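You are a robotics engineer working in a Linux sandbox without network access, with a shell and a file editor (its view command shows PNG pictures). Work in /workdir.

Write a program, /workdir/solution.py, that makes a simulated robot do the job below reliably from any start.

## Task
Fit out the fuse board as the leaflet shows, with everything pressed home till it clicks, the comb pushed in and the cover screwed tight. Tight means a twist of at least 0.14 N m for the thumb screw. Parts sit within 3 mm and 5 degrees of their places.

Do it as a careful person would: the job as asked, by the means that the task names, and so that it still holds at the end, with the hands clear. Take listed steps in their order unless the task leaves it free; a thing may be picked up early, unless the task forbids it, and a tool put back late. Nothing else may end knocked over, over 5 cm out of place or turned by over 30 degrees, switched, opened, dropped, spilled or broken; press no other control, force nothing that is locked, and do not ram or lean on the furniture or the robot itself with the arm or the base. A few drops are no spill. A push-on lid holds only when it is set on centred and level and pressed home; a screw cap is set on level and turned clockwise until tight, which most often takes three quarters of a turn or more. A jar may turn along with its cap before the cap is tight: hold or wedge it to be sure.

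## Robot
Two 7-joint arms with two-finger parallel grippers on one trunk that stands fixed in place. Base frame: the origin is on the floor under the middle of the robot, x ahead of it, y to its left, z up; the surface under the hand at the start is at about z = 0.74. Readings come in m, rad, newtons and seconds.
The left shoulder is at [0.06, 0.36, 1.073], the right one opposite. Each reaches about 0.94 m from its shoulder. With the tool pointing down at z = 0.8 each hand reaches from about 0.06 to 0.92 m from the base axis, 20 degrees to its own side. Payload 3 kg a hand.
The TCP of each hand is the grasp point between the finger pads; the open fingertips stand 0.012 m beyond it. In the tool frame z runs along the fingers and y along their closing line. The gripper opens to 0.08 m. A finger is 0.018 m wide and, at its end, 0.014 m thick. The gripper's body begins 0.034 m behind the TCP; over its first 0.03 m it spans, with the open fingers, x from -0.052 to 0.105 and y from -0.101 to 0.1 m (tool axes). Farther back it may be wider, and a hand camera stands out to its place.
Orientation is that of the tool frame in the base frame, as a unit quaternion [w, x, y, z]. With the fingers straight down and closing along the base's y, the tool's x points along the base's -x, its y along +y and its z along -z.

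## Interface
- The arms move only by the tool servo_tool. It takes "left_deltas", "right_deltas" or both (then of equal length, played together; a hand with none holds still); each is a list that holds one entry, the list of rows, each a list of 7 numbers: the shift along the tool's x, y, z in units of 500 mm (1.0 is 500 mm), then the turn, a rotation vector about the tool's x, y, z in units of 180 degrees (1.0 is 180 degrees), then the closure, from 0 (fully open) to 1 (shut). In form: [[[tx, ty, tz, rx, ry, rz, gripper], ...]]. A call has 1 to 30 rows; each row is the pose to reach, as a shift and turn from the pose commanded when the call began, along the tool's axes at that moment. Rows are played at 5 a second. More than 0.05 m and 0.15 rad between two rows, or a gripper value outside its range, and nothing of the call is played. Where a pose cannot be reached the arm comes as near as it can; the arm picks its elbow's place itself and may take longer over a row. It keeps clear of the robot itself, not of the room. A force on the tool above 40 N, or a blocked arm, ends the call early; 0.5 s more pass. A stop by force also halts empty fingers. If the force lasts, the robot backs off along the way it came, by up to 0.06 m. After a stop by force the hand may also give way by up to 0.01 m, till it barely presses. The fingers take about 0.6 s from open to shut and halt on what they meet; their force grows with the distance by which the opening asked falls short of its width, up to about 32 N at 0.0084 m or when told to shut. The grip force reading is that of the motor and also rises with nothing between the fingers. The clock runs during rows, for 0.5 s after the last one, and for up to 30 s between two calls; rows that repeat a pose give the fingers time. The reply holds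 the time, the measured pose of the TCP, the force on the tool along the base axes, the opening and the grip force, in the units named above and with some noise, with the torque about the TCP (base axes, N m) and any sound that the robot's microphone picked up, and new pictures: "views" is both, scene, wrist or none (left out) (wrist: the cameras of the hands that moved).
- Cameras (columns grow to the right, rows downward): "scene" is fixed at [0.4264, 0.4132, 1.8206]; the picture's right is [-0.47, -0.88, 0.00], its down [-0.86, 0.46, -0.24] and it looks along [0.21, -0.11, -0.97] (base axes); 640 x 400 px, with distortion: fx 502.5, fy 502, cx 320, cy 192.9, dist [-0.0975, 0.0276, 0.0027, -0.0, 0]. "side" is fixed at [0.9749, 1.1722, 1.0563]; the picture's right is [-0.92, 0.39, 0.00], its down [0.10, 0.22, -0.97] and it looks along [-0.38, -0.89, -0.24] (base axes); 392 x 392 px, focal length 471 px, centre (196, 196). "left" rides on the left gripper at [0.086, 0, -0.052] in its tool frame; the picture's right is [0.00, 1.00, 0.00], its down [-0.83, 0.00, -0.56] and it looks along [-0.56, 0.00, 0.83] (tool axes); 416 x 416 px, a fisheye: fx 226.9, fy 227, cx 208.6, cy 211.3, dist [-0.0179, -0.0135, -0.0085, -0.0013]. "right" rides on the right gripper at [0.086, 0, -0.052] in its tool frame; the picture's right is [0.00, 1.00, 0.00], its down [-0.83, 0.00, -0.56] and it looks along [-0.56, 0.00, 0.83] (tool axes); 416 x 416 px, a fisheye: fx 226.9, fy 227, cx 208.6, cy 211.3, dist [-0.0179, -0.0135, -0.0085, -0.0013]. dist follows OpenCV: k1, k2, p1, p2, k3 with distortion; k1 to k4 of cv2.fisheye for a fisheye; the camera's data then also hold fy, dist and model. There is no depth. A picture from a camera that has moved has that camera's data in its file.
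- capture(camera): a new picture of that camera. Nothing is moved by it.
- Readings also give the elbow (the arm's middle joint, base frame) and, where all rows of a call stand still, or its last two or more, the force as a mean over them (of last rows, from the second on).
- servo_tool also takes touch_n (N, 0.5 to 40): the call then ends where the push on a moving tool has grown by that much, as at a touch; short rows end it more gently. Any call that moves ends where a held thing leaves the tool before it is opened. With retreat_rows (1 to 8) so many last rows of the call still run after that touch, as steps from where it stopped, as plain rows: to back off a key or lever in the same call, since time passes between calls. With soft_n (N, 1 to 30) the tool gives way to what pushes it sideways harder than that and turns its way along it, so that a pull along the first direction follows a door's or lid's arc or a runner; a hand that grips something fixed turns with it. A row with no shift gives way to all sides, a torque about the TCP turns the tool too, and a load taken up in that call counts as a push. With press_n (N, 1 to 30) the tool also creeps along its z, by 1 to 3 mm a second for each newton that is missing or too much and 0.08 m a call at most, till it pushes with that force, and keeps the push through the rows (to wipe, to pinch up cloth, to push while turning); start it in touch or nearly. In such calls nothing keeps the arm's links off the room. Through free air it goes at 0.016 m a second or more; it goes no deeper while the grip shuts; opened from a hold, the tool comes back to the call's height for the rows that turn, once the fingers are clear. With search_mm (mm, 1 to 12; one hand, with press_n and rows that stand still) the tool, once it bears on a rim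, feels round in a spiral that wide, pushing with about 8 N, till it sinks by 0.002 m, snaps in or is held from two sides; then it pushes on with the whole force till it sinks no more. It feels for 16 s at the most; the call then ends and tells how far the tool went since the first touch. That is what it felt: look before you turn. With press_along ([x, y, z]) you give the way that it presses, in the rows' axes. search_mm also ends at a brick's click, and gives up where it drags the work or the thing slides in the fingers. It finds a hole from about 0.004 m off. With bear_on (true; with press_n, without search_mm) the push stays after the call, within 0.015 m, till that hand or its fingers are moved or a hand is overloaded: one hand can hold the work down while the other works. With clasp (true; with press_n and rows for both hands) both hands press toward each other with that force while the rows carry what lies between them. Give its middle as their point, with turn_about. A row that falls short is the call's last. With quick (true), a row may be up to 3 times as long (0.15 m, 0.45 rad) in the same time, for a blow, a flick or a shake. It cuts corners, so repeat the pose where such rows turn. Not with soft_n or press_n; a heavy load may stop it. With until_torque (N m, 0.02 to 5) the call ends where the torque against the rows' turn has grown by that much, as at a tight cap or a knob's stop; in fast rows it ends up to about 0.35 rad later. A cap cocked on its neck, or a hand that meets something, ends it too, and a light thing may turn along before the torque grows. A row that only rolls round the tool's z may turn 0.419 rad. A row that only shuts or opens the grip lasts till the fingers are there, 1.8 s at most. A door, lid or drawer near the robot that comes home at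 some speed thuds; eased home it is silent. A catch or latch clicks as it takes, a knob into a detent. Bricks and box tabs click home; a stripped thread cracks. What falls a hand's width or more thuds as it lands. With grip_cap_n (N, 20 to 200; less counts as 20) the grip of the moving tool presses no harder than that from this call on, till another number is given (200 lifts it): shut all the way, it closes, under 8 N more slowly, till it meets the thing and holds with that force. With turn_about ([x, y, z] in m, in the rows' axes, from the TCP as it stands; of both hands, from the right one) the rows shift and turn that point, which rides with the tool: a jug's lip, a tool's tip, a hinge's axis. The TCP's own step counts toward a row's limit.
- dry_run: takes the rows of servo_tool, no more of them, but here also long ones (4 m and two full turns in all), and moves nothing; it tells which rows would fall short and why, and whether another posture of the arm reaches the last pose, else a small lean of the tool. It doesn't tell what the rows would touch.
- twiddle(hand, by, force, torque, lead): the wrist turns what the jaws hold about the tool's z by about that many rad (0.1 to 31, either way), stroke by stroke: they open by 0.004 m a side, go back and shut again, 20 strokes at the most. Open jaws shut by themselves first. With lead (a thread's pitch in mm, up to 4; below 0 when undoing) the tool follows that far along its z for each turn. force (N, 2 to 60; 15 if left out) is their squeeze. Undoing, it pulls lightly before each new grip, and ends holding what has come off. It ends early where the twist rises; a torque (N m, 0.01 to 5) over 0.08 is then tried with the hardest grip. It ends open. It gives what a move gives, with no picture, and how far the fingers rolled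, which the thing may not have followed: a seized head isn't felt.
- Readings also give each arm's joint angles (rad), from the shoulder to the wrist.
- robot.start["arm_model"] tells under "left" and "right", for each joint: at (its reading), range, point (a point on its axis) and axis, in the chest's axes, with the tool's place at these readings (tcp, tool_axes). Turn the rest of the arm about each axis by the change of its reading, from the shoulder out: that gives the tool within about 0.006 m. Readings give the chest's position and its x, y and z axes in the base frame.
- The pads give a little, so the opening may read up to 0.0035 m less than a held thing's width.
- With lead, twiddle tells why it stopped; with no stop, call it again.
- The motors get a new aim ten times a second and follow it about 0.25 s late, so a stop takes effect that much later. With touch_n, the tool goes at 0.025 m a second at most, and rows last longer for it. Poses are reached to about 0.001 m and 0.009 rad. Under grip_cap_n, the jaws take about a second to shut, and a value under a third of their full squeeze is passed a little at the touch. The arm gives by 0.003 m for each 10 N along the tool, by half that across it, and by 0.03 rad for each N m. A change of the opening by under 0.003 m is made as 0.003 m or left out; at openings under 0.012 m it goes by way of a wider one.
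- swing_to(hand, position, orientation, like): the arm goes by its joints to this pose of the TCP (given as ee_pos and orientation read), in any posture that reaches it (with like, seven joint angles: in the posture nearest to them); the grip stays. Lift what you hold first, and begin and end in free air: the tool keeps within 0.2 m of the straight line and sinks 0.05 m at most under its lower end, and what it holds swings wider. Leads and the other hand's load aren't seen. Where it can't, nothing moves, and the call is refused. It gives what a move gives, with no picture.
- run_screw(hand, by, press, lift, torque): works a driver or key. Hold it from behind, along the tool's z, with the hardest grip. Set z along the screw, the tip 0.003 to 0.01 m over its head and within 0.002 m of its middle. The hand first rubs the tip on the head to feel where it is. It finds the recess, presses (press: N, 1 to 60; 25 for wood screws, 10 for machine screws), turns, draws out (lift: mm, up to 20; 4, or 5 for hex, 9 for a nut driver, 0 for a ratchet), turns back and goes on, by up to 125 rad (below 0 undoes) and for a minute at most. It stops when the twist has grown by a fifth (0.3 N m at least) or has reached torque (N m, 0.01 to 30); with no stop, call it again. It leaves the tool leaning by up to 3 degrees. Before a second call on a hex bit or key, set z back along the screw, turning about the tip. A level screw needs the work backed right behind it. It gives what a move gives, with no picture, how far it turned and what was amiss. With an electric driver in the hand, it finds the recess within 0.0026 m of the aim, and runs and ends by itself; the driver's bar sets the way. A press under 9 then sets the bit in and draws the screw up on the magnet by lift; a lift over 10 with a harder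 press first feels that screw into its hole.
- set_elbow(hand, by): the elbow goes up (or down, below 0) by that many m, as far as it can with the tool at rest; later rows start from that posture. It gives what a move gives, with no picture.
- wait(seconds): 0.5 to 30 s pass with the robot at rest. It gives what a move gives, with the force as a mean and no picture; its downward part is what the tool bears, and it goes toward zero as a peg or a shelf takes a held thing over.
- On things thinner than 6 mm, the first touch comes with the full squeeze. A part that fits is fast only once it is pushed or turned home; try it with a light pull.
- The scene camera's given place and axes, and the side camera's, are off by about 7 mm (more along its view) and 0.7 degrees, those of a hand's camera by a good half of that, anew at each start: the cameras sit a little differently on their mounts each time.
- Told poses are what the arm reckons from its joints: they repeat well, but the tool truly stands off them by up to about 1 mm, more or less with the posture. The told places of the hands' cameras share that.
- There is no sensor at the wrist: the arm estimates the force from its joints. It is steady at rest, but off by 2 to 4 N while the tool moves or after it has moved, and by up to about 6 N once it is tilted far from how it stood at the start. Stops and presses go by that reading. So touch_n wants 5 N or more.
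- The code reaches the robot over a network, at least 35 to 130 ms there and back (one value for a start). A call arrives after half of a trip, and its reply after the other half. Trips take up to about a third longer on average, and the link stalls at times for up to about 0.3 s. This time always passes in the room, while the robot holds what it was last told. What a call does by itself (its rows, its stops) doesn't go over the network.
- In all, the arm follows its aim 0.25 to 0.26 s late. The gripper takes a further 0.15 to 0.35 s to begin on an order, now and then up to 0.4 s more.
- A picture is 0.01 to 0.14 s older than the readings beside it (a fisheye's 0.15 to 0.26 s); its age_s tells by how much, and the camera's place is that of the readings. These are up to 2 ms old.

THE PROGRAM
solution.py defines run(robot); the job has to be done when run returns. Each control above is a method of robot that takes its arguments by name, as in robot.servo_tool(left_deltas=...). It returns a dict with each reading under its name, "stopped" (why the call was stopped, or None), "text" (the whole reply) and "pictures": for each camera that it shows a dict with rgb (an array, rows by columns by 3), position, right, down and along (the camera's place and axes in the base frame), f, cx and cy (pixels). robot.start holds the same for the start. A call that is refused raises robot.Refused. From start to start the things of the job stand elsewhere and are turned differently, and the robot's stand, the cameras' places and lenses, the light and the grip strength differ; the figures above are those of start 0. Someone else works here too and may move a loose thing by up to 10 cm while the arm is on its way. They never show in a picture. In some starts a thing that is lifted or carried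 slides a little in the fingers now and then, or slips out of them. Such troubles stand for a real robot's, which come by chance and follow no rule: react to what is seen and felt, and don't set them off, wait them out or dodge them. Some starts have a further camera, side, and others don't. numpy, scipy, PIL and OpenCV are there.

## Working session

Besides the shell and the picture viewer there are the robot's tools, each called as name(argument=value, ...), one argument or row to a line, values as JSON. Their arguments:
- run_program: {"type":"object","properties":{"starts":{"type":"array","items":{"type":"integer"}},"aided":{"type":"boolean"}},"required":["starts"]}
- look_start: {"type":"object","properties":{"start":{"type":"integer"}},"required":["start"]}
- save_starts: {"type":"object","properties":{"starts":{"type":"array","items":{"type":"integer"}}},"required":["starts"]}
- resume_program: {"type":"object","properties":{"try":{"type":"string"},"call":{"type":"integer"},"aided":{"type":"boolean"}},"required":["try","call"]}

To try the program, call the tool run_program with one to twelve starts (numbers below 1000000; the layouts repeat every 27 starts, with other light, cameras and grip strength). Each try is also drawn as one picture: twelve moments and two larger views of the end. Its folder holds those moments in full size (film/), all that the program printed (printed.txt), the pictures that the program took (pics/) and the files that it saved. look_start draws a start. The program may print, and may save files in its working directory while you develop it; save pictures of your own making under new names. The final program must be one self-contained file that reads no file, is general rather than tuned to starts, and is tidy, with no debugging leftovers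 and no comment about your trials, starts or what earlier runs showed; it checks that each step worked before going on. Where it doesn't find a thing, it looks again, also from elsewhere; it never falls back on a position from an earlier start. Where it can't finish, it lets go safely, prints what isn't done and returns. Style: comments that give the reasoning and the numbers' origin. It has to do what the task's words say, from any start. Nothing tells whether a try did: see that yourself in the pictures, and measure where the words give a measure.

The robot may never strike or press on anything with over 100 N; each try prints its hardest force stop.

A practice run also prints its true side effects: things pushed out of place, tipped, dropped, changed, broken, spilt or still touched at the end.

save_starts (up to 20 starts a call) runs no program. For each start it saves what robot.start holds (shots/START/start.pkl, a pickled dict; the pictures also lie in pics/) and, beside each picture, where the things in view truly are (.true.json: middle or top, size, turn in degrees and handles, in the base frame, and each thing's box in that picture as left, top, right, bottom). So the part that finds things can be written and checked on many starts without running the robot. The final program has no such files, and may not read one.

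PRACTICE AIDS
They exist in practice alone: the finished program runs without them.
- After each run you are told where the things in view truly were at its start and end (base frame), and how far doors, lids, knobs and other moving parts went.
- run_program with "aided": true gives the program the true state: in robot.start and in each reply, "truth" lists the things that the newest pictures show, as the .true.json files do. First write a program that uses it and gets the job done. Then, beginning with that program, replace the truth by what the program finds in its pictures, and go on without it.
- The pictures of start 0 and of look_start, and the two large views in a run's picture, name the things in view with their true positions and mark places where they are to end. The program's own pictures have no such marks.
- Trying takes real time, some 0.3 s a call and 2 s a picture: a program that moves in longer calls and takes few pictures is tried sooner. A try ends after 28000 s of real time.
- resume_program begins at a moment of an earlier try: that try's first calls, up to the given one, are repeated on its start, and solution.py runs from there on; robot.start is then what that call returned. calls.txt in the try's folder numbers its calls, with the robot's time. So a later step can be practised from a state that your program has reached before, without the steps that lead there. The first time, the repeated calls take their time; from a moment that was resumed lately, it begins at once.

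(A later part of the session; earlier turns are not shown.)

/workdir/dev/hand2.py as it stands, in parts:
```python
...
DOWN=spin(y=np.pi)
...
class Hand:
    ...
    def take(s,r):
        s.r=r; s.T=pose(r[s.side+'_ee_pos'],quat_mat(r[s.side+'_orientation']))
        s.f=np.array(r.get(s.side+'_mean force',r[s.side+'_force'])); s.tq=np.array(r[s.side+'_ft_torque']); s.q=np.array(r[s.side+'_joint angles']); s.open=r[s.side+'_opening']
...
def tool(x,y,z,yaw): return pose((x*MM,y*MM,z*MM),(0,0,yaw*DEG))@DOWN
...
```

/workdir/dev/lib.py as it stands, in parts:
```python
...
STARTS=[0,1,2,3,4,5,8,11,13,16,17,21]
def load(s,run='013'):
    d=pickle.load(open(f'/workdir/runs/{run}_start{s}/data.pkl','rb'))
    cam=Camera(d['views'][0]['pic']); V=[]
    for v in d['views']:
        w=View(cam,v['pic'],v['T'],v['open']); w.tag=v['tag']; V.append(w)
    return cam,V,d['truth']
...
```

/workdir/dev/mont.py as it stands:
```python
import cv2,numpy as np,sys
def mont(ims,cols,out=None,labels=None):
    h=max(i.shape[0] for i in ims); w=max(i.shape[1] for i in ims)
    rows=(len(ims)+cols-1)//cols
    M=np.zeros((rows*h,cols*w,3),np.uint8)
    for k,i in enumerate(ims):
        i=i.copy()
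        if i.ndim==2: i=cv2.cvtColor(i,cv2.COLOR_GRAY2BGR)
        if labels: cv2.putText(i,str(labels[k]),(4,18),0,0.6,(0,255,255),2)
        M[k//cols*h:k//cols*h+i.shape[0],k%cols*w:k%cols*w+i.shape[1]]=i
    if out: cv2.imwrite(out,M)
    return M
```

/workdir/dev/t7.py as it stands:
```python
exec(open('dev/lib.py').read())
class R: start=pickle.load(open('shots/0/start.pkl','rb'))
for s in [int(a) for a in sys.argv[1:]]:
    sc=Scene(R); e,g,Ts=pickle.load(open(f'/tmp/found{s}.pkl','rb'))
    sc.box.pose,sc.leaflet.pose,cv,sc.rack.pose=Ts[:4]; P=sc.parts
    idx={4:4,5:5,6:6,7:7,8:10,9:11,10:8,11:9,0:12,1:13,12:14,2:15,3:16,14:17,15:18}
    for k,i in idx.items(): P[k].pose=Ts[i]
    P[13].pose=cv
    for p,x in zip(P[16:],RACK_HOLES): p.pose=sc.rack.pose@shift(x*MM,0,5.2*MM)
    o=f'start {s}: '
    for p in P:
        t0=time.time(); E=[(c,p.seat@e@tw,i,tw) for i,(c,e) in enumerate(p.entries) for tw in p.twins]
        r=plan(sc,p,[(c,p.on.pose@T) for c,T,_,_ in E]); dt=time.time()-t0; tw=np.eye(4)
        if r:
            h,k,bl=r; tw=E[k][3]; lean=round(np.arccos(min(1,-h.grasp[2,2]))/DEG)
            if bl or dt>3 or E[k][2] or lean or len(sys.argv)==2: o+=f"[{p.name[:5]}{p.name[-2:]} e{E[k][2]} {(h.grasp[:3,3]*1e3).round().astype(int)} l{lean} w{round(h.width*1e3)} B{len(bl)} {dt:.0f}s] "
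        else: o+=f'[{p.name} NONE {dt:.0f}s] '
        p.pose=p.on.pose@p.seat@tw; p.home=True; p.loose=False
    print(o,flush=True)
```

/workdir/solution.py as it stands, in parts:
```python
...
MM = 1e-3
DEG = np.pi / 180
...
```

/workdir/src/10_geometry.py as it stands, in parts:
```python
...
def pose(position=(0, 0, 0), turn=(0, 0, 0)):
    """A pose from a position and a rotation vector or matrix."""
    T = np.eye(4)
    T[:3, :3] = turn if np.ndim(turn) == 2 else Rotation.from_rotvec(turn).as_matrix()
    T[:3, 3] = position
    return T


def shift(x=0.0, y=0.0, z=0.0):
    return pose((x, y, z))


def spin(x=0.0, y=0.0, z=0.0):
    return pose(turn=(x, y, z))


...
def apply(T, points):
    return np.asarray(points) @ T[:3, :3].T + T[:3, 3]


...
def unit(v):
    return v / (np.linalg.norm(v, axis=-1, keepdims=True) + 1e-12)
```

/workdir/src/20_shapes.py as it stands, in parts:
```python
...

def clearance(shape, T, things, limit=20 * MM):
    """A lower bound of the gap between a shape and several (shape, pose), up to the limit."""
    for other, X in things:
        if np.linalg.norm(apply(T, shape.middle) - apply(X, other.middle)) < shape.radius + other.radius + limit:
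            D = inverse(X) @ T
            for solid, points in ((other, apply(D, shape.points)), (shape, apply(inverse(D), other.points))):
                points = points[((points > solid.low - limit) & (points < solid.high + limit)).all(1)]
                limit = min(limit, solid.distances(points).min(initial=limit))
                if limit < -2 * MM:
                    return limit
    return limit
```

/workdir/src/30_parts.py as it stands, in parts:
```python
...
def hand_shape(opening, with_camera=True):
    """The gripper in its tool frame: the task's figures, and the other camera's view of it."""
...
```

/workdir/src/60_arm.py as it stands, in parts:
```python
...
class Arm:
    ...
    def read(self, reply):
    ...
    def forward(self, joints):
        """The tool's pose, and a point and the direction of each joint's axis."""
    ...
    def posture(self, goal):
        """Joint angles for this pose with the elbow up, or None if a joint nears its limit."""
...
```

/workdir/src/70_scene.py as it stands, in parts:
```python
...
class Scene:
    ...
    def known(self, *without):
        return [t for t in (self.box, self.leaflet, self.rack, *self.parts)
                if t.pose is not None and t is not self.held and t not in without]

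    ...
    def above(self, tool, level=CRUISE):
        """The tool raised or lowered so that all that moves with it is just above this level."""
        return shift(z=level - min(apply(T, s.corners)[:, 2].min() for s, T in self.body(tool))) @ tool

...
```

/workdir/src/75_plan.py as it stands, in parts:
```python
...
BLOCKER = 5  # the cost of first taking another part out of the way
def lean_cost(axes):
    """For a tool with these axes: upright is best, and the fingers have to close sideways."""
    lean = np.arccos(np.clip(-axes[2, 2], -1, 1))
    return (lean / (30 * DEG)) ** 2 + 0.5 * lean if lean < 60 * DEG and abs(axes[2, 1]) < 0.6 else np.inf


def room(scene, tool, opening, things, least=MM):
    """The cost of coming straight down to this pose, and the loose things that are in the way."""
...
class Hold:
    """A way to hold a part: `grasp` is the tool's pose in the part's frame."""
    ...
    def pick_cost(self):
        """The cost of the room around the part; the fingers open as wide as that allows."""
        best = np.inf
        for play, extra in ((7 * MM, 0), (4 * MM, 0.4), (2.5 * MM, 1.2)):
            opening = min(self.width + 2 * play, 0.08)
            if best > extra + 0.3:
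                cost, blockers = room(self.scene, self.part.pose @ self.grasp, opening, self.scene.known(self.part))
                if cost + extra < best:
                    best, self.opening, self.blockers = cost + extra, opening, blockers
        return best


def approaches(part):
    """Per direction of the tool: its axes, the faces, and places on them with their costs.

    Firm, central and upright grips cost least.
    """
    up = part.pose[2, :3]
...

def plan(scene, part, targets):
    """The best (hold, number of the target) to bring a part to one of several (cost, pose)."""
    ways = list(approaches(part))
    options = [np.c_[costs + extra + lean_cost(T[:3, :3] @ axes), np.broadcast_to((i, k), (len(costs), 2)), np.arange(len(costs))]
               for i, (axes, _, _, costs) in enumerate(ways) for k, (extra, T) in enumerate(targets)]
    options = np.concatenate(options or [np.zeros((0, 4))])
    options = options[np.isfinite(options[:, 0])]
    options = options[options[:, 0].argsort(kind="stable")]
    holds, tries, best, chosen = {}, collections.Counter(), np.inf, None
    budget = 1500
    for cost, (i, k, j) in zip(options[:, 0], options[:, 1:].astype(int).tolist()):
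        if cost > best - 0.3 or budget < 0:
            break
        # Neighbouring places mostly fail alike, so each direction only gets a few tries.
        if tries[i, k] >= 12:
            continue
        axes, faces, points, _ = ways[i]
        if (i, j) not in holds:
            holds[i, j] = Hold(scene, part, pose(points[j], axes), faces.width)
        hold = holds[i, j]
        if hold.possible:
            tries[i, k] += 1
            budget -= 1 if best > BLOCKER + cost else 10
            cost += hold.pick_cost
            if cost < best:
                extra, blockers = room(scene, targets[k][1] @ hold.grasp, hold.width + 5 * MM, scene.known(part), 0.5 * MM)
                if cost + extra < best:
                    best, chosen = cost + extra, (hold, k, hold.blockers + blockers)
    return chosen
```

```bash
cd /workdir && export OMP_NUM_THREADS=1 OPENBLAS_NUM_THREADS=1; cat > dev/t9.py <<'EOF'
exec(open('dev/lib.py').read())
class R: start=pickle.load(open('shots/0/start.pkl','rb'))
a=Arm(R,'left'); print(a.limits); print(a.points); print(a.axes)
sh=a.points[0]
for z in (.775,.85):
  for lean in (0,10,20,32,45,58):
    o=''
    for r in np.arange(.76,.96,.02):
        T=shift(sh[0],sh[1],z)@spin(z=.2)@shift(x=r)@spin(y=-lean*DEG)@DOWN
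        q=a.posture(T); T2=T@spin(z=np.pi); q2=a.posture(T2)
        o+=f' {r:.2f}:'+('--' if q is None else f'{q[3]:.2f}')+('' if q2 is None else '*')
    print(z,lean,o)
for s in STARTS:
    e,g,Ts=pickle.load(open(f'/tmp/found{s}.pkl','rb'))
    print(s,[round(np.linalg.norm(apply(Ts[3],(x*MM,0,0))[:2]-sh[:2]),3) for x in RACK_HOLES], 'box corners',[round(np.linalg.norm(apply(Ts[0],(x*MM,y*MM,0))[:2]-sh[:2]),3) for x,y in CORNERS])
EOF
python dev/t9.py
```

```text
[[-2.8623 -1.7279 -2.8623  0.1047 -2.8623 -0.576  -3.6477]
 [ 2.8623  1.7279  2.8623  3.0369  2.8623  3.1241  2.0769]]
[[ 0.06    0.36    1.0728]
 [ 0.06    0.36    1.0728]
 [-0.0166  0.3331  1.3782]
 [ 0.0593  0.3576  1.3994]
 [ 0.4016  0.4699  1.243 ]
 [ 0.4016  0.4699  1.243 ]
 [ 0.4852  0.4974  1.136 ]]
[[ 0.      0.     -1.    ]
 [-0.3319  0.9433  0.    ]
 [ 0.2423  0.0852 -0.9664]
 [-0.309   0.951   0.0064]
 [-0.7723 -0.2548  0.582 ]
 [-0.3134  0.9496 -0.0001]
 [-0.0003  0.      1.    ]]
0.775 0  0.76:1.15* 0.78:0.96* 0.80:0.61* 0.82:-- 0.84:-- 0.86:-- 0.88:-- 0.90:-- 0.92:-- 0.94:--
0.775 10  0.76:1.38* 0.78:1.24* 0.80:1.08* 0.82:0.86* 0.84:-- 0.86:-- 0.88:-- 0.90:-- 0.92:-- 0.94:--
0.775 20  0.76:1.53* 0.78:1.42* 0.80:1.29* 0.82:1.14* 0.84:0.94* 0.86:-- 0.88:-- 0.90:-- 0.92:-- 0.94:--
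0.775 32  0.76:1.64* 0.78:1.54* 0.80:1.43* 0.82:1.31* 0.84:1.16* 0.86:0.98* 0.88:0.67* 0.90:-- 0.92:-- 0.94:--
0.775 45  0.76:1.68* 0.78:1.59* 0.80:1.49* 0.82:1.37* 0.84:1.24* 0.86:1.09* 0.88:0.88* 0.90:-- 0.92:-- 0.94:--
0.775 58  0.76:-- 0.78:-- 0.80:-- 0.82:1.34* 0.84:1.21* 0.86:1.05* 0.88:0.82* 0.90:-- 0.92:-- 0.94:--
0.85 0  0.76:1.20* 0.78:1.02* 0.80:0.75* 0.82:-- 0.84:-- 0.86:-- 0.88:-- 0.90:-- 0.92:-- 0.94:--
0.85 10  0.76:1.43* 0.78:1.30* 0.80:1.15* 0.82:0.96* 0.84:0.59* 0.86:-- 0.88:-- 0.90:-- 0.92:-- 0.94:--
0.85 20  0.76:1.59* 0.78:1.48* 0.80:1.36* 0.82:1.22* 0.84:1.05* 0.86:0.81* 0.88:-- 0.90:-- 0.92:-- 0.94:--
0.85 32  0.76:1.72* 0.78:1.63* 0.80:1.52* 0.82:1.40* 0.84:1.27* 0.86:1.12* 0.88:0.91* 0.90:-- 0.92:-- 0.94:--
0.85 45  0.76:1.79* 0.78:1.70* 0.80:1.60* 0.82:1.50* 0.84:1.38* 0.86:1.25* 0.88:1.09* 0.90:0.87* 0.92:-- 0.94:--
0.85 58  0.76:-- 0.78:-- 0.80:1.60* 0.82:1.50* 0.84:1.39* 0.86:1.26* 0.88:1.10* 0.90:0.89* 0.92:-- 0.94:--
0 [np.float64(0.769), np.float64(0.795), np.float64(0.822), np.float64(0.851)] box corners [np.float64(0.66), np.float64(0.637), np.float64(0.495), np.float64(0.773)]
1 [np.float64(0.761), np.float64(0.801), np.float64(0.841), np.float64(0.881)] box corners [np.float64(0.657), np.float64(0.679), np.float64(0.524), np.float64(0.786)]
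2 [np.float64(0.73), np.float64(0.767), np.float64(0.804), np.float64(0.842)] box corners [np.float64(0.695), np.float64(0.639), np.float64(0.51), np.float64(0.795)]
3 [np.float64(0.766), np.float64(0.796), np.float64(0.828), np.float64(0.861)] box corners [np.float64(0.694), np.float64(0.692), np.float64(0.544), np.float64(0.815)]
4 [np.float64(0.826), np.float64(0.787), np.float64(0.748), np.float64(0.709)] box corners [np.float64(0.677), np.float64(0.676), np.float64(0.527), np.float64(0.798)]
5 [np.float64(0.865), np.float64(0.823), np.float64(0.781), np.float64(0.74)] box corners [np.float64(0.656), np.float64(0.666), np.float64(0.514), np.float64(0.781)]
8 [np.float64(0.853), np.float64(0.816), np.float64(0.778), np.float64(0.741)] box corners [np.float64(0.65), np.float64(0.644), np.float64(0.496), np.float64(0.769)]
11 [np.float64(0.845), np.float64(0.804), np.float64(0.763), np.float64(0.722)] box corners [np.float64(0.661), np.float64(0.665), np.float64(0.515), np.float64(0.784)]
13 [np.float64(0.856), np.float64(0.815), np.float64(0.774), np.float64(0.734)] box corners [np.float64(0.635), np.float64(0.645), np.float64(0.493), np.float64(0.759)]
16 [np.float64(0.838), np.float64(0.799), np.float64(0.759), np.float64(0.72)] box corners [np.float64(0.657), np.float64(0.648), np.float64(0.501), np.float64(0.775)]
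17 [np.float64(0.767), np.float64(0.792), np.float64(0.818), np.float64(0.845)] box corners [np.float64(0.644), np.float64(0.702), np.float64(0.54), np.float64(0.784)]
21 [np.float64(0.852), np.float64(0.811), np.float64(0.771), np.float64(0.73)] box corners [np.float64(0.684), np.float64(0.687), np.float64(0.537), np.float64(0.807)]
```

```bash
cd /workdir && cat runs/012_start0/printed.txt | cut -c1-260 | head -40; cat runs/012_start0/calls.txt | head -5; ls runs/013_start2; python - <<'EOF'
import pickle
d=pickle.load(open('shots/0/start.pkl','rb'))
print(d.keys()); print(d['text'][:1500])
EOF
```

```text
 l t9.0 p [760.4 569.9  30.4] err [ 0.4 -0.1  0.4] [-2.  1. -0.] f [-0.8 -0.6  0.1] tq [-0.14 -0.09 -0.2 ] o 0.0 25.5 
q [-0.339  0.976  0.063  1.354 -0.068  0.812 -1.044]
touch l t10.7 p [760.  569.6  12. ] err [ 0.  -0.4  7. ] [-2.  1. -0.] f [-1.7  0.1  0.6] tq [ 0.03 -0.18 -0.07] o 0.0 24.8 ["stopped in row 1 (left hand): the force on the tool changed by as much as was asked; the commanded pose now lies on the row's line, as
rest l t11.9 p [760.1 569.8  12.1] err [0.1 0.2 0.1] [0. 0. 0.] f [-1.8  0.1  0.8] tq [ 0.05 -0.16 -0.07] o 0.0 25.2 
{'press_n': 20} l t26.9 p [760.7 570.   12.1] err [ 0.7  0.4 -0.9] [ 2. -1. -0.] f [-11.   -4.6  17.9] tq [ 0.16  0.25 -0.1 ] o 0.0 24.4 
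  after l t28.1 p [760.7 570.   12.1] err [0. 0. 0.] [0. 0. 0.] f [-12.1  -4.9  19.9] tq [ 0.16  0.23 -0.09] o 0.0 24.2 
  up l t29.3 p [760.2 570.4  20.5] err [ -0.5   0.4 -11.6] [-2.  1.  0.] f [-1.1 -1.2  0.4] tq [ 0.03  0.05 -0.21] o 0.0 25.4 
{'press_n': 20, 'soft_n': 1} l t33.2 p [759.8 569.5  12.1] err [-0.2 -0.1 -0.9] [-3. -1.  6.] f [-2.  -1.  16.9] tq [-0.05  0.26 -0.11] o 0.0 24.6 
  after l t34.4 p [759.8 569.5  12.1] err [0. 0. 0.] [0. 0. 0.] f [-0.1 -0.6 20.1] tq [-0.05  0.26 -0.1 ] o 0.0 24.8 
  up l t35.6 p [756.4 568.7  18.1] err [ -3.4  -0.8 -14. ] [-9. 10. -2.] f [-0.8 -1.   0. ] tq [ 0.04  0.17 -0.06] o 0.0 24.7 
{'press_n': 28, 'soft_n': 3} l t39.5 p [760.6 569.5  12. ] err [ 0.6 -0.1 -1. ] [0. 0. 4.] f [-5.8 -1.6 23.3] tq [-0.02 -0.39  0.08] o 0.0 24.6 
  after l t40.7 p [760.6 569.5  12. ] err [0. 0. 0.] [0. 0. 0.] f [-4.7 -1.2 28.9] tq [ 0.   -0.4   0.07] o 0.0 25.1 
  up l t41.9 p [755.9 567.8  13.3] err [ -4.7  -1.7 -18.7] [-6. 22. -1.] f [-0.6 -1.2  1.1] tq [ 0.18  0.08 -0.3 ] o 0.0 25.0 
 l t48.6 p [470.2 270.5  29. ] err [ 0.2  0.5 -1. ] [ 1.  2. -0.] f [-1.   0.1  0.2] tq [-0.13 -0.02  0.  ] o 0.0 24.9 
q [ 0.024  0.358  0.134  2.615 -0.274  0.178 -0.368]
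touch l t49.6 p [470.3 270.2  27.8] err [ 0.3  0.2 22.8] [ 3.  1. -0.] f [-0.1 -0.8  1.6] tq [0.22 0.11 0.04] o 0.0 25.3 ["stopped in row 1 (left hand): the force on the tool changed by as much as was asked; the commanded pose now lies on the row's line, as fa
rest l t50.9 p [470.4 270.2  27.8] err [0.1 0.  0. ] [-2.  1.  0.] f [-0.6 -0.4  1.6] tq [0.15 0.02 0.06] o 0.0 24.5 
  d l t53.1 p [470.1 270.2  28.1] err [-0.2 -0.   4.3] [-1. -2. -0.] f [ 0.1 -0.1  1.2] tq [ 0.14  0.22 -0.28] o 0.0099 0.1 ['stops so far: 1, the hardest at 40 N', 'stopped in row 2 (left hand): the force on the tool passed its limit at 40 N (the readings are
{'press_n': 20} l t65.5 p [471.3 270.4  28. ] err [ 1.   0.2 -0.8] [ 1. -7. -0.] f [-4.6  0.9 18.7] tq [ 0.11 -0.05  0.09] o 0.0 0.2 ['stops so far: 1, the hardest at 40 N']
  after l t66.7 p [471.3 270.4  28. ] err [0. 0. 0.] [0. 0. 0.] f [-4.6  0.3 19.3] tq [ 0.11 -0.05  0.08] o 0.0 0.0 ['stops so far: 1, the hardest at 40 N']
  up l t67.9 p [470.1 270.9  40.2] err [-1.2  0.5 -7.8] [-1.  9. -2.] f [ 0.4 -0.2 -0. ] tq [ 0.13  0.09 -0.22] o 0.0 0.0 ['stops so far: 1, the hardest at 40 N']
{'press_n': 20, 'soft_n': 1} l t71.8 p [470.5 269.6  27.9] err [ 0.2 -0.6 -0.9] [ 10. -13.   6.] f [-1.5 -0.5 18. ] tq [ 0.   -0.08 -0.04] o 0.0 0.0 ['stops so far: 1, the hardest at 40 N']
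  after l t73.0 p [470.5 269.6  27.9] err [0. 0. 0.] [0. 0. 0.] f [-0.7 -1.9 18.3] tq [ 0.   -0.06 -0.05] o 0.0 0.0 ['stops so far: 1, the hardest at 40 N']
  up l t74.2 p [468.1 270.9  38.8] err [-2.4  1.3 -9.1] [ 3. 14.  0.] f [-2.7 -1.3  0.2] tq [ 0.34 -0.29 -0.11] o 0.0 0.1 ['stops so far: 1, the hardest at 40 N']
{'press_n': 28, 'soft_n': 3} l t78.1 p [470.9 269.6  27.6] err [ 0.6 -0.6 -1.2] [  5. -26.  -3.] f [-3.1  0.2 24.8] tq [ 0.2   0.03 -0.02] o 0.0002 0.4 ['stops so far: 1, the hardest at 40 N']
  after l t79.3 p [470.9 269.6  27.6] err [0. 0. 0.] [0. 0. 0.] f [-1.8  1.  28.1] tq [ 0.2   0.03 -0.02] o 0.0002 0.6 ['stops so far: 1, the hardest at 40 N']
  up l t80.5 p [467.8 270.3  37.6] err [ -3.1   0.7 -10. ] [-0. 15.  0.] f [-1.8  1.1 -0.3] tq [-0.09 -0.08 -0.23] o 0.0 0.1 ['stops so far: 1, the hardest at 40 N']
 l t86.6 p [700.2 399.9  29.7] err [ 0.2 -0.1 -0.3] [ 2. -1.  1.] f [ 0.4 -0.9  1.2] tq [ 0.15  0.24 -0.01] o 0.0 0.0 ['stops so far: 1, the hardest at 40 N']
q [-0.173  0.74   0.113  1.824 -0.14   0.585 -0.756]
touch l t88.1 p [700.  400.4  16.7] err [ 0.   0.4 11.7] [ 1. -3.  1.] f [-1.6  0.3  1.2] tq [-0.1  -0.01 -0.17] o 0.0 0.1 ['stops so far: 1, the hardest at 40 N', "stopped in row 1 (left hand): the force on the tool changed by as much as was asked; the comman
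rest l t89.3 p [700.  400.3  16.6] err [ 0.  -0.1 -0.1] [1. 2. 0.] f [-1.6  0.3  1.3] tq [-0.12 -0.02 -0.18] o 0.0 0.1 ['stops so far: 1, the hardest at 40 N']
{'press_n': 20} l t104.2 p [702.9 399.8  15.4] err [ 2.9 -0.6 -2.3] [-10. -30.  -3.] f [-5.6  0.1 17.2] tq [-0.57 -0.54 -0.17] o 0.0 0.1 ['stops so far: 1, the hardest at 40 N']
  after l t105.4 p [703.  399.8  15.4] err [0.1 0.  0. ] [0. 0. 0.] f [-5.9  0.2 19.7] tq [-0.56 -0.54 -0.17] o 0.0 0.0 ['stops so far: 1, the hardest at 40 N']
  up l t106.6 p [700.1 399.7  23.9] err [ -2.8  -0.1 -11.5] [11. 32.  3.] f [-0.8 -1.   0.4] tq [ 0.17 -0.05 -0.18] o 0.0 0.0 ['stops so far: 1, the hardest at 40 N']
{'press_n': 20, 'soft_n': 1} l t110.5 p [704.6 399.3  14. ] err [ 4.6 -1.1 -3.7] [-47. -72. -25.] f [-1.6 -1.  16.4] tq [-0.21 -0.58 -0.13] o 0.0 0.1 ['stops so far: 1, the hardest at 40 N']
  after l t111.7 p [704.5 399.5  14.1] err [-0.1  0.2  0.1] [7. 1. 1.] f [ 0.  -1.2 18.3] tq [-0.21 -0.45 -0.11] o 0.0 0.0 ['stops so far: 1, the hardest at 40 N']
  up l t112.9 p [700.8 399.8  22.6] err [ -3.8   0.5 -11.4] [14. 22. -1.] f [-0.7 -0.8  0.5] tq [0.31 0.17 0.02] o 0.0 0.1 ['stops so far: 1, the hardest at 40 N']
{'press_n': 28, 'soft_n': 3} l t116.8 p [705.6 398.4  13.3] err [ 5.6 -2.  -4.4] [-56. -87. -18.] f [-1.6 -2.4 23. ] tq [-0.16 -0.2  -0.16] o 0.0002 0.7 ['stops so far: 1, the hardest at 40 N']
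  after l t118.0 p [705.6 398.4  13.3] err [0. 0. 0.] [-0. -0. -1.] f [-1.4 -1.9 29.2] tq [-0.12 -0.14 -0.13] o 0.0002 0.8 ['stops so far: 1, the hardest at 40 N']
  up l t119.2 p [700.1 398.8  17.4] err [ -5.5   0.4 -15.9] [ 1. 19. -0.] f [-0.1 -0.5  0. ] tq [ 0.18  0.22 -0.14] o 0.0 0.0 ['stops so far: 1, the hardest at 40 N']
1 3.2 s servo_tool
2 4.0 s servo_tool
3 6.6 s servo_tool
4 9.0 s servo_tool
5 10.7 s servo_tool
calls.txt
data.pkl
film
film.png
pics
printed.txt
solution.py
dict_keys(['stopped', 'text', 'clock', 'left_ee_pos', 'left_orientation', 'left_force', 'left_ft_torque', 'left_opening', 'left_finger_force', 'left_joint angles', 'left_elbow', 'right_ee_pos', 'right_orientation', 'right_force', 'right_ft_torque', 'right_opening', 'right_finger_force', 'right_joint angles', 'right_elbow', 'chest position', 'chest axes', 'pictures', 'arm_model'])
clock: 0.0
left_ee_pos: [0.4852, 0.4973, 1.0362]
left_orientation: [0.0, 0.0, 1.0, 0.0]
left_force: [0.0, 0.0, 0.0]
left_ft_torque: [0.0, 0.0, 0.0]
left_opening: 0.08
left_finger_force: 0.0
left_joint angles: [-0.339, -0.26, 0.024, 2.452, 0.009, 0.949, -0.319]
left_elbow: [0.0589, 0.3581, 1.4001]
right_ee_pos: [0.6361, -0.0251, 1.0152]
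right_orientation: [0.0, 0.0, 1.0, 0.0]
right_force: [0.0, 0.0, 0.0]
right_ft_torque: [0.0, 0.0, 0.0]
right_opening: 0.08
right_finger_force: 0.1
right_joint angles: [0.452, 0.408, 0.086, 1.655, -0.038, 1.08, 0.55]
right_elbow: [0.2381, -0.2661, 1.33]
chest position: [0.0, 0.0, 1.0728]
chest axes: [[1.0, 0.0, 0.0], [0.0, 1.0, 0.0], [0.0, 0.0, 1.0]]
```

```bash
cd /workdir && grep -h -i -E "heard|left the tool" runs/011_start*/printed.txt | cut -c1-330 | head -30
```

```text
 l t239.6 p [ -0.   -0.4 110.2] err [-0.  -0.4  0.2] [-1. -4. -3.] f [ 1.  -0.9 -1.2] tq [-0.09  0.04 -0.11] o 0.0 23.6 ['stopped in row 4 (left hand): the held thing left the tool; the commanded pose is now the measured one']
 l t14.8 p [ -0.1  -0.3 109.9] err [-0.1 -0.3 -0.1] [-0. -3.  2.] f [-0.8  0.7 -0.1] tq [-0.18 -0.14  0.06] o 0.0 25.6 ['stopped in row 4 (left hand): the held thing left the tool; the commanded pose is now the measured one']
 l t16.0 p [  0.1  -1.  140.6] err [  0.1  -1.  -19.4] [ 5. -2. -1.] f [-0.2 -0.9 -1.9] tq [-0.07  0.24 -0.14] o 0.0 28.3 ['stopped in row 3 (left hand): the held thing left the tool; the commanded pose is now the measured one']
```

```bash
cd /workdir && grep -rh -i -o -E ".{0,30}heard.{0,80}" runs/*/printed.txt | sort | uniq -c | head; python - <<'EOF'
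import re
s=open('src/75_plan.py').read()
old=s[s.index('def plan('):]
new='''def plan(scene, part, targets):
    """The best (hold, blockers) to bring a part to one of several (cost, pose), or None."""
    ways = [way for way in approaches(part) if len(way[2])]
    pairs = sorted((costs.min() + extra + lean_cost(T[:3, :3] @ axes), i, k)
                   for i, (axes, _, _, costs) in enumerate(ways) for k, (extra, T) in enumerate(targets))
    holds, best, chosen = {}, np.inf, None
    budget = 800  # checks of the room at a target: some seconds of computing
    for least, i, k in pairs:
        if least >= best - 0.3 or budget < 0:
            break
        axes, faces, points, costs = ways[i]
        middle = pose(points[costs.argmin()], axes)
        if any(scene.arm.posture(T @ middle) is None for T in (part.pose, targets[k][1])):
            continue
        # Neighbouring places mostly fail alike, so each depth of grip only gets a few tries.
        tries = collections.Counter()
        for j in costs.argsort(kind="stable"):
            cost, depth = least + costs[j] - costs.min(), round(points[j] @ axes[:, 2] / (3 * MM))
            if cost >= best - 0.3:
                break
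            if tries[depth] < 3:
                if (i, j) not in holds:
                    holds[i, j] = Hold(scene, part, pose(points[j], axes), faces.width)
                hold = holds[i, j]
                tries[depth] += 1
                if hold.possible and cost + hold.pick_cost < best:
                    budget -= 1 if best > BLOCKER + cost else 5
                    extra, blockers = hold.put_cost(targets[k][1])
                    if cost + hold.pick_cost + extra < best:
                        best, chosen = cost + hold.pick_cost + extra, (hold, hold.blockers + blockers)
                        chosen[0].target = k
    return chosen
'''
s=s.replace(old,new)
s=s.replace('''        return best


def approaches''','''        return best

    def put_cost(self, T):
        """The cost of the room for letting go of the part at this pose, and what is in the way."""
        return room(self.scene, T @ self.grasp, self.width + 5 * MM, self.scene.known(self.part), 0.5 * MM)


def approaches''')
open('src/75_plan.py','w').write(s)
s=open('dev/t7.py').read()
s=s.replace("h,k,bl=r;","h,bl=r; k=h.target;")
open('dev/t7.py','w').write(s)
EOF
export OMP_NUM_THREADS=1 OPENBLAS_NUM_THREADS=1; (python dev/t7.py 0 1 2 3 4 5 > /tmp/o1 & python dev/t7.py 8 11 13 16 17 21 >/tmp/o2; wait); cat /tmp/o1 /tmp/o2
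```

```text
      1  -0.03 -0.27] o 0.0112 32.0 ['heard: snap']
      1  -0.15 -0.26] o 0.0114 32.3 ['heard: pop']
      1 .06 -0.17 -0.18] o 0.0 25.0 ['heard: thud', 'stopped in row 4 (left hand): the held thing left the tool; the comman
      1 8  0.01 -0.02] o 0.0008 0.0 ['heard: thud', 'stops so far: 4, the hardest at 71 N', 'stopped in row 4 (left hand): 
start 0: [neutrar e1 [ 0  0 22] l0 w12 B0 1s] [earthar e0 [ 0  0 22] l0 w12 B1 3s] [left entry plate NONE 4s] [right entry plate NONE 3s] [combmb e1 [ 0 -6 22] l0 w8 B0 0s] [thumb 3 e0 [ 0  0 38] l10 w20 B0 2s] [thumb 4 e0 [ 0  0 38] l20 w20 B0 3s] 
start 1: [neutrar e1 [ 0  0 18] l0 w12 B0 2s] [earthar e1 [-14   0  18] l0 w12 B0 2s] [left entry plate NONE 4s] [right entry plate NONE 3s] [combmb e1 [ 0 -6 22] l0 w8 B0 1s] [blanking plug 11 NONE 7s] [thumb 2 e0 [-2  1 35] l0 w20 B0 4s] [thumb 3 e0 [ 0  0 38] l20 w20 B0 3s] [thumb screw 4 NONE 6s] 
start 2: [neutrar e0 [14  0 22] l10 w12 B0 3s] [earthar e0 [ 0  0 22] l20 w12 B0 1s] [left te e3 [ 0  0 27] l0 w64 B0 4s] [rightte e1 [ 0  0 32] l0 w11 B0 1s] [combmb e1 [ 0 -6 22] l0 w8 B0 0s] [thumb 3 e0 [ 0  0 38] l10 w20 B0 3s] [thumb 4 e0 [ 0  0 38] l20 w20 B0 4s] 
start 3: [neutrar e3 [ 0  0 22] l10 w12 B1 7s] [earthar e2 [26  0 22] l10 w12 B1 6s] [left te e2 [ 0  0 29] l0 w64 B0 4s] [right entry plate NONE 4s] [combmb e1 [-20  -6  22] l10 w8 B0 1s] [thumb 3 e0 [ 0  0 38] l10 w20 B0 2s] [thumb 4 e0 [ 0  0 38] l32 w20 B0 4s] 
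start 4: [neutrar e1 [ 0  0 22] l0 w12 B0 1s] [earthar e1 [ 0  0 18] l0 w12 B0 1s] [left entry plate NONE 4s] [rightte e3 [ 0  0 27] l0 w64 B0 4s] [combmb e1 [ 0 -6 22] l0 w8 B0 1s] [coverer e0 [119   0  48] l10 w12 B0 0s] [thumb 1 e0 [ 0  0 38] l10 w20 B0 2s] 
start 5: [earthar e0 [ 0  0 22] l32 w12 B0 3s] [left te e1 [ 0  0 32] l0 w11 B0 1s] [rightte e3 [ 0  0 32] l0 w11 B0 2s] [combmb e1 [-20  -6  22] l0 w8 B0 1s] [coverer e0 [119   0  48] l10 w12 B0 0s] [blank12 e0 [-7  0 24] l32 w44 B0 4s] [thumb 1 e0 [ 0  0 38] l32 w20 B0 4s] [thumb 2 e0 [ 0  0 38] l10 w20 B0 2s] 
start 8: [neutrar e1 [ 0  0 22] l0 w12 B2 6s] [earthar e1 [14  0 18] l0 w12 B1 4s] [left te e3 [ 0  2 29] l10 w64 B0 3s] [right entry plate NONE 3s] [combmb e1 [-20  -6  22] l0 w8 B0 1s] [coverer e0 [119 -13  48] l10 w12 B0 0s] [blanking plug 11 NONE 6s] [thumb 1 e0 [ 2 -1 38] l20 w20 B0 3s] [thumb 2 e0 [ 0  0 38] l10 w20 B0 2s] 
start 11: [earthar e0 [ 0  0 18] l0 w12 B2 5s] [left te e3 [ 0  0 20] l0 w11 B0 1s] [rightte e2 [ 0  0 24] l0 w11 B0 1s] [combmb e1 [-20  -6  22] l0 w8 B0 0s] [blank11 e0 [ 4  0 24] l20 w44 B0 3s] [thumb 1 e0 [ 0  0 38] l20 w20 B0 3s] [thumb 2 e0 [ 0  0 38] l10 w20 B0 3s] 
start 13: [earthar e0 [ 0  0 18] l0 w12 B1 4s] [left te e3 [ 0  0 32] l0 w11 B0 3s] [right entry plate NONE 4s] [combmb e1 [-20  -6  22] l0 w8 B0 1s] [thumb 1 e0 [ 2  0 38] l20 w20 B0 3s] [thumb 2 e0 [ 0  0 38] l10 w20 B0 2s] 
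start 16: [neutrar e0 [14  0 18] l10 w12 B0 1s] [earthar e0 [ 0  0 22] l20 w12 B0 1s] [left te e2 [ 0  0 29] l0 w64 B0 4s] [rightte e2 [ 0  0 27] l0 w11 B0 1s] [combmb e1 [-20  -6  22] l0 w8 B0 0s] [blank12 e0 [-7  0 24] l32 w44 B0 5s] [thumb 1 e0 [ 0  0 38] l20 w20 B0 4s] [thumb 2 e0 [ 2 -1 35] l0 w20 B0 5s] 
start 17: [earthar e2 [-26   0  22] l20 w12 B0 4s] [left te e2 [-24   0  32] l10 w11 B0 2s] [right entry plate NONE 3s] [combmb e1 [ 0 -6 22] l0 w8 B0 0s] [coverer e0 [119   0  48] l10 w12 B0 0s] [thumb 3 e0 [ 0  0 38] l10 w20 B0 2s] [thumb 4 e0 [ 0  0 38] l20 w20 B0 3s] 
start 21: [neutrar e2 [ 0  0 22] l0 w12 B0 3s] [earthar e2 [ 0  0 22] l0 w12 B1 5s] [left te e3 [ 0  0 29] l0 w64 B0 4s] [right entry plate NONE 3s] [combmb e1 [ 0 -6 22] l0 w8 B0 0s] [coverer e0 [119   0  48] l10 w12 B0 0s] [thumb 1 e0 [ 2  0 38] l20 w20 B0 3s] [thumb 2 e0 [ 0  0 38] l10 w20 B0 2s] 
```

```bash
cd /workdir && python - <<'EOF'
s=open('src/20_shapes.py').read()
old=s[s.index('def clearance('):]
new='''class Relief:
    """The heights of several (shape, pose) over the bench, each grown sideways by a gap.

    The hand comes down and goes up along the vertical, so this map tells where it has room.
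    """

    STEP = 0.5 * MM
    LOW, SIZE = np.array([-0.2, -0.7]), 4000  # two metres square, well past the arm's reach

    def __init__(self, things, gap):
        self.heights = np.zeros((self.SIZE, self.SIZE), np.float32)
        slabs = [slab for shape, T in things for solid in shape.solids for slab in self.slabs(solid, T)]
        for top, points in sorted(slabs, key=lambda slab: slab[0]):
            outline = cv2.convexHull(np.rint((points[:, :2] - self.LOW) / self.STEP).astype(np.int32))
            cv2.fillConvexPoly(self.heights, outline, top - BENCH)
            cv2.polylines(self.heights, [outline], True, top - BENCH, round(2 * gap / self.STEP))

    @staticmethod
    def slabs(solid, T):
        """(height, corners) of a solid: in one piece if its top is level, else in steps of 2 mm."""
        a, b = apply(T, solid[2]), apply(T, solid[3])
        if (solid[0] @ T[2, :3]).max() > 0.999:
            yield a[:, 2].max(), a
            return
        for level in np.arange(a[:, 2].min(), a[:, 2].max(), 2 * MM):
            share = np.clip((level - a[:, 2:]) / (b[:, 2:] - a[:, 2:] + 1e-12), 0, 1)
            points = np.r_[a, a + share * (b - a)]
            yield min(level + 2 * MM, a[:, 2].max()), points[points[:, 2] > level - 1e-6]

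    def headroom(self, shape, axes, places):
        """For a shape with these axes at each of the places: how far it is above the relief."""
        points, _, facing = shape.skin
        points = np.r_[points[facing @ axes[2] < -0.1], shape.points, shape.corners] @ axes.T
        cells = np.rint((places[:, :2] - self.LOW) / self.STEP).astype(np.int32) @ (1, self.SIZE)
        offsets = np.rint(points[:, :2] / self.STEP).astype(np.int32) @ (1, self.SIZE)
        below = self.heights.take(cells[:, None] + offsets, mode="clip")
        return (np.float32(points[:, 2]) - below).min(1) + places[:, 2] - BENCH
'''
open('src/20_shapes.py','w').write(s.replace(old,new))
EOF
cat > src/75_plan.py <<'EOF'


# --------------------------------------------------------------------------------------
# Choosing grips. Costs are in one currency: 1 is about as bad as leaning the tool by 25 degrees.
# --------------------------------------------------------------------------------------

LEANS = np.array([0, -10, 10, -20, 20, -32, 32, -45, 45, -58, 58]) * DEG
BLOCKER = 5  # the cost of first taking another part out of the way
PLAYS = (7 * MM, 0), (4 * MM, 0.3), (2.5 * MM, 0.8)  # between an open finger and its part, with the cost
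LET_GO = 2.5 * MM  # each finger's way when it lets go
TIGHT = 0.7 * MM  # the hand is placed about that well

Hold = collections.namedtuple("Hold", "grasp width opening blocker")  # grasp: the tool in the part's frame


def lean_cost(axes):
    """For a tool with these axes: upright is best, and the fingers have to close sideways."""
    lean = np.arccos(np.clip(-axes[2, 2], -1, 1))
    return (lean / (30 * DEG)) ** 2 + 0.5 * lean if lean < 60 * DEG and abs(axes[2, 1]) < 0.6 else np.inf


def reach_cost(scene, tool):
    """For the arm's posture at this pose and on the way down to it."""
    postures = [scene.arm.posture(T) for T in (tool, scene.above(tool))]
    # The wrist, about 65 mm in radius, has to stay above the things too.
    if any(joints is None for joints in postures) or scene.arm.forward(postures[0])[1][5, 2] < BENCH + 0.15:
        return np.inf
    return 4 * max(0, 0.8 - min(joints[3] for joints in postures))


class Room:
    """The room for the hand among some things. The loose ones, but for one, could be taken away."""

    def __init__(self, things, but=None):
        self.loose = [t for t in things if t.loose and t is not but]
        self.levels = [(Relief([(t.shape, t.pose) for t in some], gap), cost) for some, gap, cost in (
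            ([t for t in things if t is not but], 3.5 * MM, 1), (things, TIGHT, BLOCKER),
            ([t for t in things if t not in self.loose], TIGHT, np.inf))]

    def costs(self, opening, axes, places):
        hand = hand_shape(round(opening / MM))
        costs = np.zeros(len(places))
        for relief, cost in self.levels:
            open_ = np.flatnonzero(costs > 0) if cost > BLOCKER else np.arange(len(places))
            costs[open_[relief.headroom(hand, axes, places[open_]) < TIGHT]] = cost
        return costs

    def cost(self, opening, tool):
        return self.costs(opening, tool[:3, :3], tool[None, :3, 3])[0]

    def blocker(self, opening, tool):
        """The loose thing that is most in the way of the hand at this pose, if any."""
        if self.cost(opening, tool) < BLOCKER:
            return None
        hand = hand_shape(round(opening / MM))
        return min(self.loose, key=lambda t: Relief([(t.shape, t.pose)], TIGHT).headroom(
            hand, tool[:3, :3], tool[None, :3, 3])[0])


def approaches(part):
    """Per direction of the tool: its axes, the part's width, and places with their costs.

    Firm, central and upright grips cost least.
    """
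    up = part.pose[2, :3]
    for faces in part.faces:
        down = unit((faces.closing @ up) * faces.closing - up)
        lever = np.linalg.norm(np.cross(faces.points - part.shape.middle, up), axis=1)
        for side, lean in itertools.product(SIDES, LEANS):
            closing = side * faces.closing
            axes = np.c_[np.cross(closing, down), closing, down] @ spin(y=lean)[:3, :3]
            cost = faces.cost + lean_cost(part.pose[:3, :3] @ axes)
            if np.isfinite(cost):
                contact = faces.contact(axes)
                costs = cost + (lever - lever.min()) / (15 * MM) + 3 * (1 - np.sqrt(contact))
                if contact.max() > 0.15:
                    yield axes, faces.width, faces.points[contact > 0.15], costs[contact > 0.15]


def plan(scene, part, targets):
    """The best Hold to bring a part to one of several (cost, pose), or None."""
    ways = list(approaches(part))
    here, there = Room(scene.known(), part), Room(scene.known(part))

    @functools.cache
    def pick(i):
        """Per place of a direction: its cost with the room around it, and the best opening."""
        axes, width, points, costs = ways[i]
        if reach_cost(scene, part.pose @ pose(points[costs.argmin()], axes)) == np.inf:
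            return costs + np.inf, None
        where = part.pose[:3, :3] @ axes, apply(part.pose, points)
        openings = np.minimum([width + 2 * play for play, _ in PLAYS], 0.08)
        room = np.array([here.costs(opening, *where) + extra for opening, (_, extra) in zip(openings, PLAYS)])
        # On their way to the faces, the fingers may not meet anything either.
        return costs + np.maximum(room.min(0), here.costs(width + 4 * MM, *where)), openings[room.argmin(0)]

    best, chosen = np.inf, None
    for least, i, k in sorted((costs.min() + extra + lean_cost(T[:3, :3] @ axes), i, k)
                              for i, (axes, _, _, costs) in enumerate(ways) for k, (extra, T) in enumerate(targets)):
        if least >= best - 0.2:
            break
        (axes, width, points, plain), (costs, openings), T = ways[i], pick(i), targets[k][1]
        costs = costs + least - plain.min()
        hopeful = np.flatnonzero(costs < best)
        if len(hopeful):
            costs = costs[hopeful] + there.costs(width + 2 * LET_GO, T[:3, :3] @ axes, apply(T, points[hopeful]))
            j = hopeful[costs.argmin()]
            grasp = pose(points[j], axes)
            if costs.min() < best:
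                cost = costs.min() + reach_cost(scene, part.pose @ grasp) + reach_cost(scene, T @ grasp)
                if cost < best:
                    best, chosen = cost, (grasp, width, openings[j], T)
    if chosen is None:
        return None
    grasp, width, opening, T = chosen
    plan.target = T
    return Hold(grasp, width, opening, here.blocker(opening, part.pose @ grasp)
                or here.blocker(width + 4 * MM, part.pose @ grasp) or there.blocker(width + 2 * LET_GO, T @ grasp))
EOF
python - <<'EOF'
s=open('dev/t7.py').read()
s=s.replace("h,bl=r; k=h.target;","h=r; bl=[h.blocker] if h.blocker else []; k=int(np.argmin([abs(p.on.pose@e[1]-plan.target).sum() for e in E]));")
s=s.replace("if bl or dt>3 or E[k][2] or lean or len(sys.argv)==2:","if bl or dt>3 or E[k][2] or lean or len(sys.argv)==2:")
open('dev/t7.py','w').write(s)
EOF
export OMP_NUM_THREADS=1 OPENBLAS_NUM_THREADS=1; time (python dev/t7.py 0 1 2 3 4 5 > /tmp/o1 & python dev/t7.py 8 11 13 16 17 21 >/tmp/o2; wait); cat /tmp/o1 /tmp/o2
```

```text
start 0: [neutrar e1 [ 0  0 18] l10 w12 B0 0s] [earthar e0 [ 0  0 22] l0 w12 B1 0s] [left te e3 [ 0  0 29] l0 w64 B0 1s] [rightte e3 [ 0  0 29] l0 w64 B0 1s] [main ch e0 [ 6  0 64] l10 w45 B0 0s] [thumb 3 e0 [ 0  0 35] l10 w20 B0 1s] [thumb 4 e0 [ 0  0 35] l20 w20 B0 1s] 
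start 1: [neutrar e1 [ 0  0 18] l0 w12 B0 0s] [earthar e1 [-14   0  22] l10 w12 B0 0s] [left te e3 [ 0  0 29] l0 w64 B0 1s] [rightte e3 [ 0  0 29] l0 w64 B0 1s] [blanking plug 11 NONE 1s] [thumb 2 e0 [ 0  0 35] l10 w20 B0 1s] [thumb 3 e0 [ 0  0 35] l20 w20 B0 1s] [thumb screw 4 NONE 1s] 
start 2: [neutrar e1 [14  0 22] l10 w12 B0 0s] [earthar e0 [ 0  0 18] l10 w12 B0 0s] [left te e3 [ 0  0 29] l0 w64 B0 1s] [rightte e3 [ 0  0 27] l10 w11 B0 0s] [thumb 3 e0 [ 0  0 35] l10 w20 B0 1s] [thumb 4 e0 [ 0  0 35] l20 w20 B0 1s] 
start 3: [neutrar e3 [ 0  0 18] l0 w12 B1 1s] [earthar e2 [ 0  0 22] l0 w12 B1 0s] [left te e3 [ 0  0 29] l0 w64 B0 1s] [rightte e3 [ 0  0 29] l0 w64 B0 1s] [thumb 3 e0 [ 0  0 35] l10 w20 B0 1s] [thumb 4 e0 [ 0  0 38] l32 w20 B0 1s] 
start 4: [neutrar e2 [ 0  0 16] l0 w12 B0 0s] [earthar e1 [ 0  0 22] l0 w12 B0 0s] [left te e3 [ 0  0 29] l0 w64 B0 1s] [rightte e3 [ 0  0 29] l0 w64 B0 1s] [combmb e1 [ 0 -6 22] l0 w8 B0 0s] [coverer e0 [119   0  48] l10 w12 B0 0s] [thumb 1 e0 [ 0  0 35] l10 w20 B0 1s] 
start 5: [earthar e1 [ 0  0 22] l32 w12 B0 0s] [left te e3 [ 0  0 29] l0 w64 B0 1s] [rightte e3 [ 0  0 29] l0 w64 B0 0s] [coverer e0 [119   0  48] l10 w12 B0 0s] [blank12 e0 [-7  0 24] l32 w52 B0 1s] [thumb 1 e0 [ 0  0 38] l32 w20 B0 1s] [thumb 2 e0 [ 0  0 35] l10 w20 B0 1s] 
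start 8: [neutrar e1 [ 0  0 18] l0 w12 B1 1s] [earthar e1 [ 0  0 18] l0 w12 B1 0s] [left te e3 [ 0  0 27] l10 w64 B0 1s] [rightte e3 [ 0  0 29] l0 w64 B0 1s] [blanking plug 11 NONE 1s] [thumb 1 e0 [ 0  0 35] l20 w20 B0 1s] [thumb 2 e0 [ 0  0 35] l10 w20 B0 1s] 
start 11: [earthar e0 [ 0  0 18] l0 w12 B1 0s] [left te e2 [ 0  0 20] l0 w11 B0 0s] [rightte e3 [ 0  0 24] l0 w11 B0 0s] [blank11 e0 [10  0 20] l10 w44 B0 1s] [thumb 1 e0 [ 0  0 35] l20 w20 B0 1s] [thumb 2 e0 [ 0  0 35] l10 w20 B0 1s] 
start 13: [earthar e0 [ 0  0 18] l0 w12 B1 0s] [left te e2 [ 0  9 27] l0 w64 B0 1s] [rightte e3 [ 0  0 29] l0 w64 B0 1s] [thumb 1 e0 [ 0  0 35] l20 w20 B0 1s] [thumb 2 e0 [ 0  0 35] l10 w20 B0 1s] 
start 16: [neutrar e0 [14  0 18] l10 w12 B0 0s] [earthar e0 [ 0  0 22] l20 w12 B0 0s] [left te e3 [ 0  0 29] l0 w64 B0 1s] [rightte e3 [ 0  0 27] l0 w11 B0 0s] [blank12 e0 [ 0  0 24] l32 w44 B0 1s] [thumb 1 e0 [ 0  0 35] l20 w20 B0 1s] 
start 17: [earthar e3 [-26   0  22] l20 w12 B0 0s] [left te e3 [ 0  0 29] l0 w64 B0 0s] [rightte e3 [ 0  0 29] l0 w64 B0 1s] [combmb e1 [ 0 -6 22] l0 w8 B0 0s] [coverer e0 [119   0  48] l10 w12 B0 0s] [thumb 3 e0 [ 0  0 35] l10 w20 B0 1s] [thumb 4 e0 [ 0  0 35] l20 w20 B0 1s] 
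start 21: [neutrar e3 [ 0  0 18] l0 w12 B0 0s] [earthar e2 [ 0  0 22] l0 w12 B1 1s] [left te e3 [ 0  4 27] l0 w64 B0 1s] [rightte e3 [ 0  0 29] l0 w64 B0 1s] [thumb 1 e0 [ 0  0 35] l20 w20 B0 1s] [thumb 2 e0 [ 0  0 35] l10 w20 B0 1s] [thumb 4 e0 [ 0  0 35] l10 w20 B0 1s] 
real	0m43.588s
user	1m19.809s
sys	0m3.951s
```

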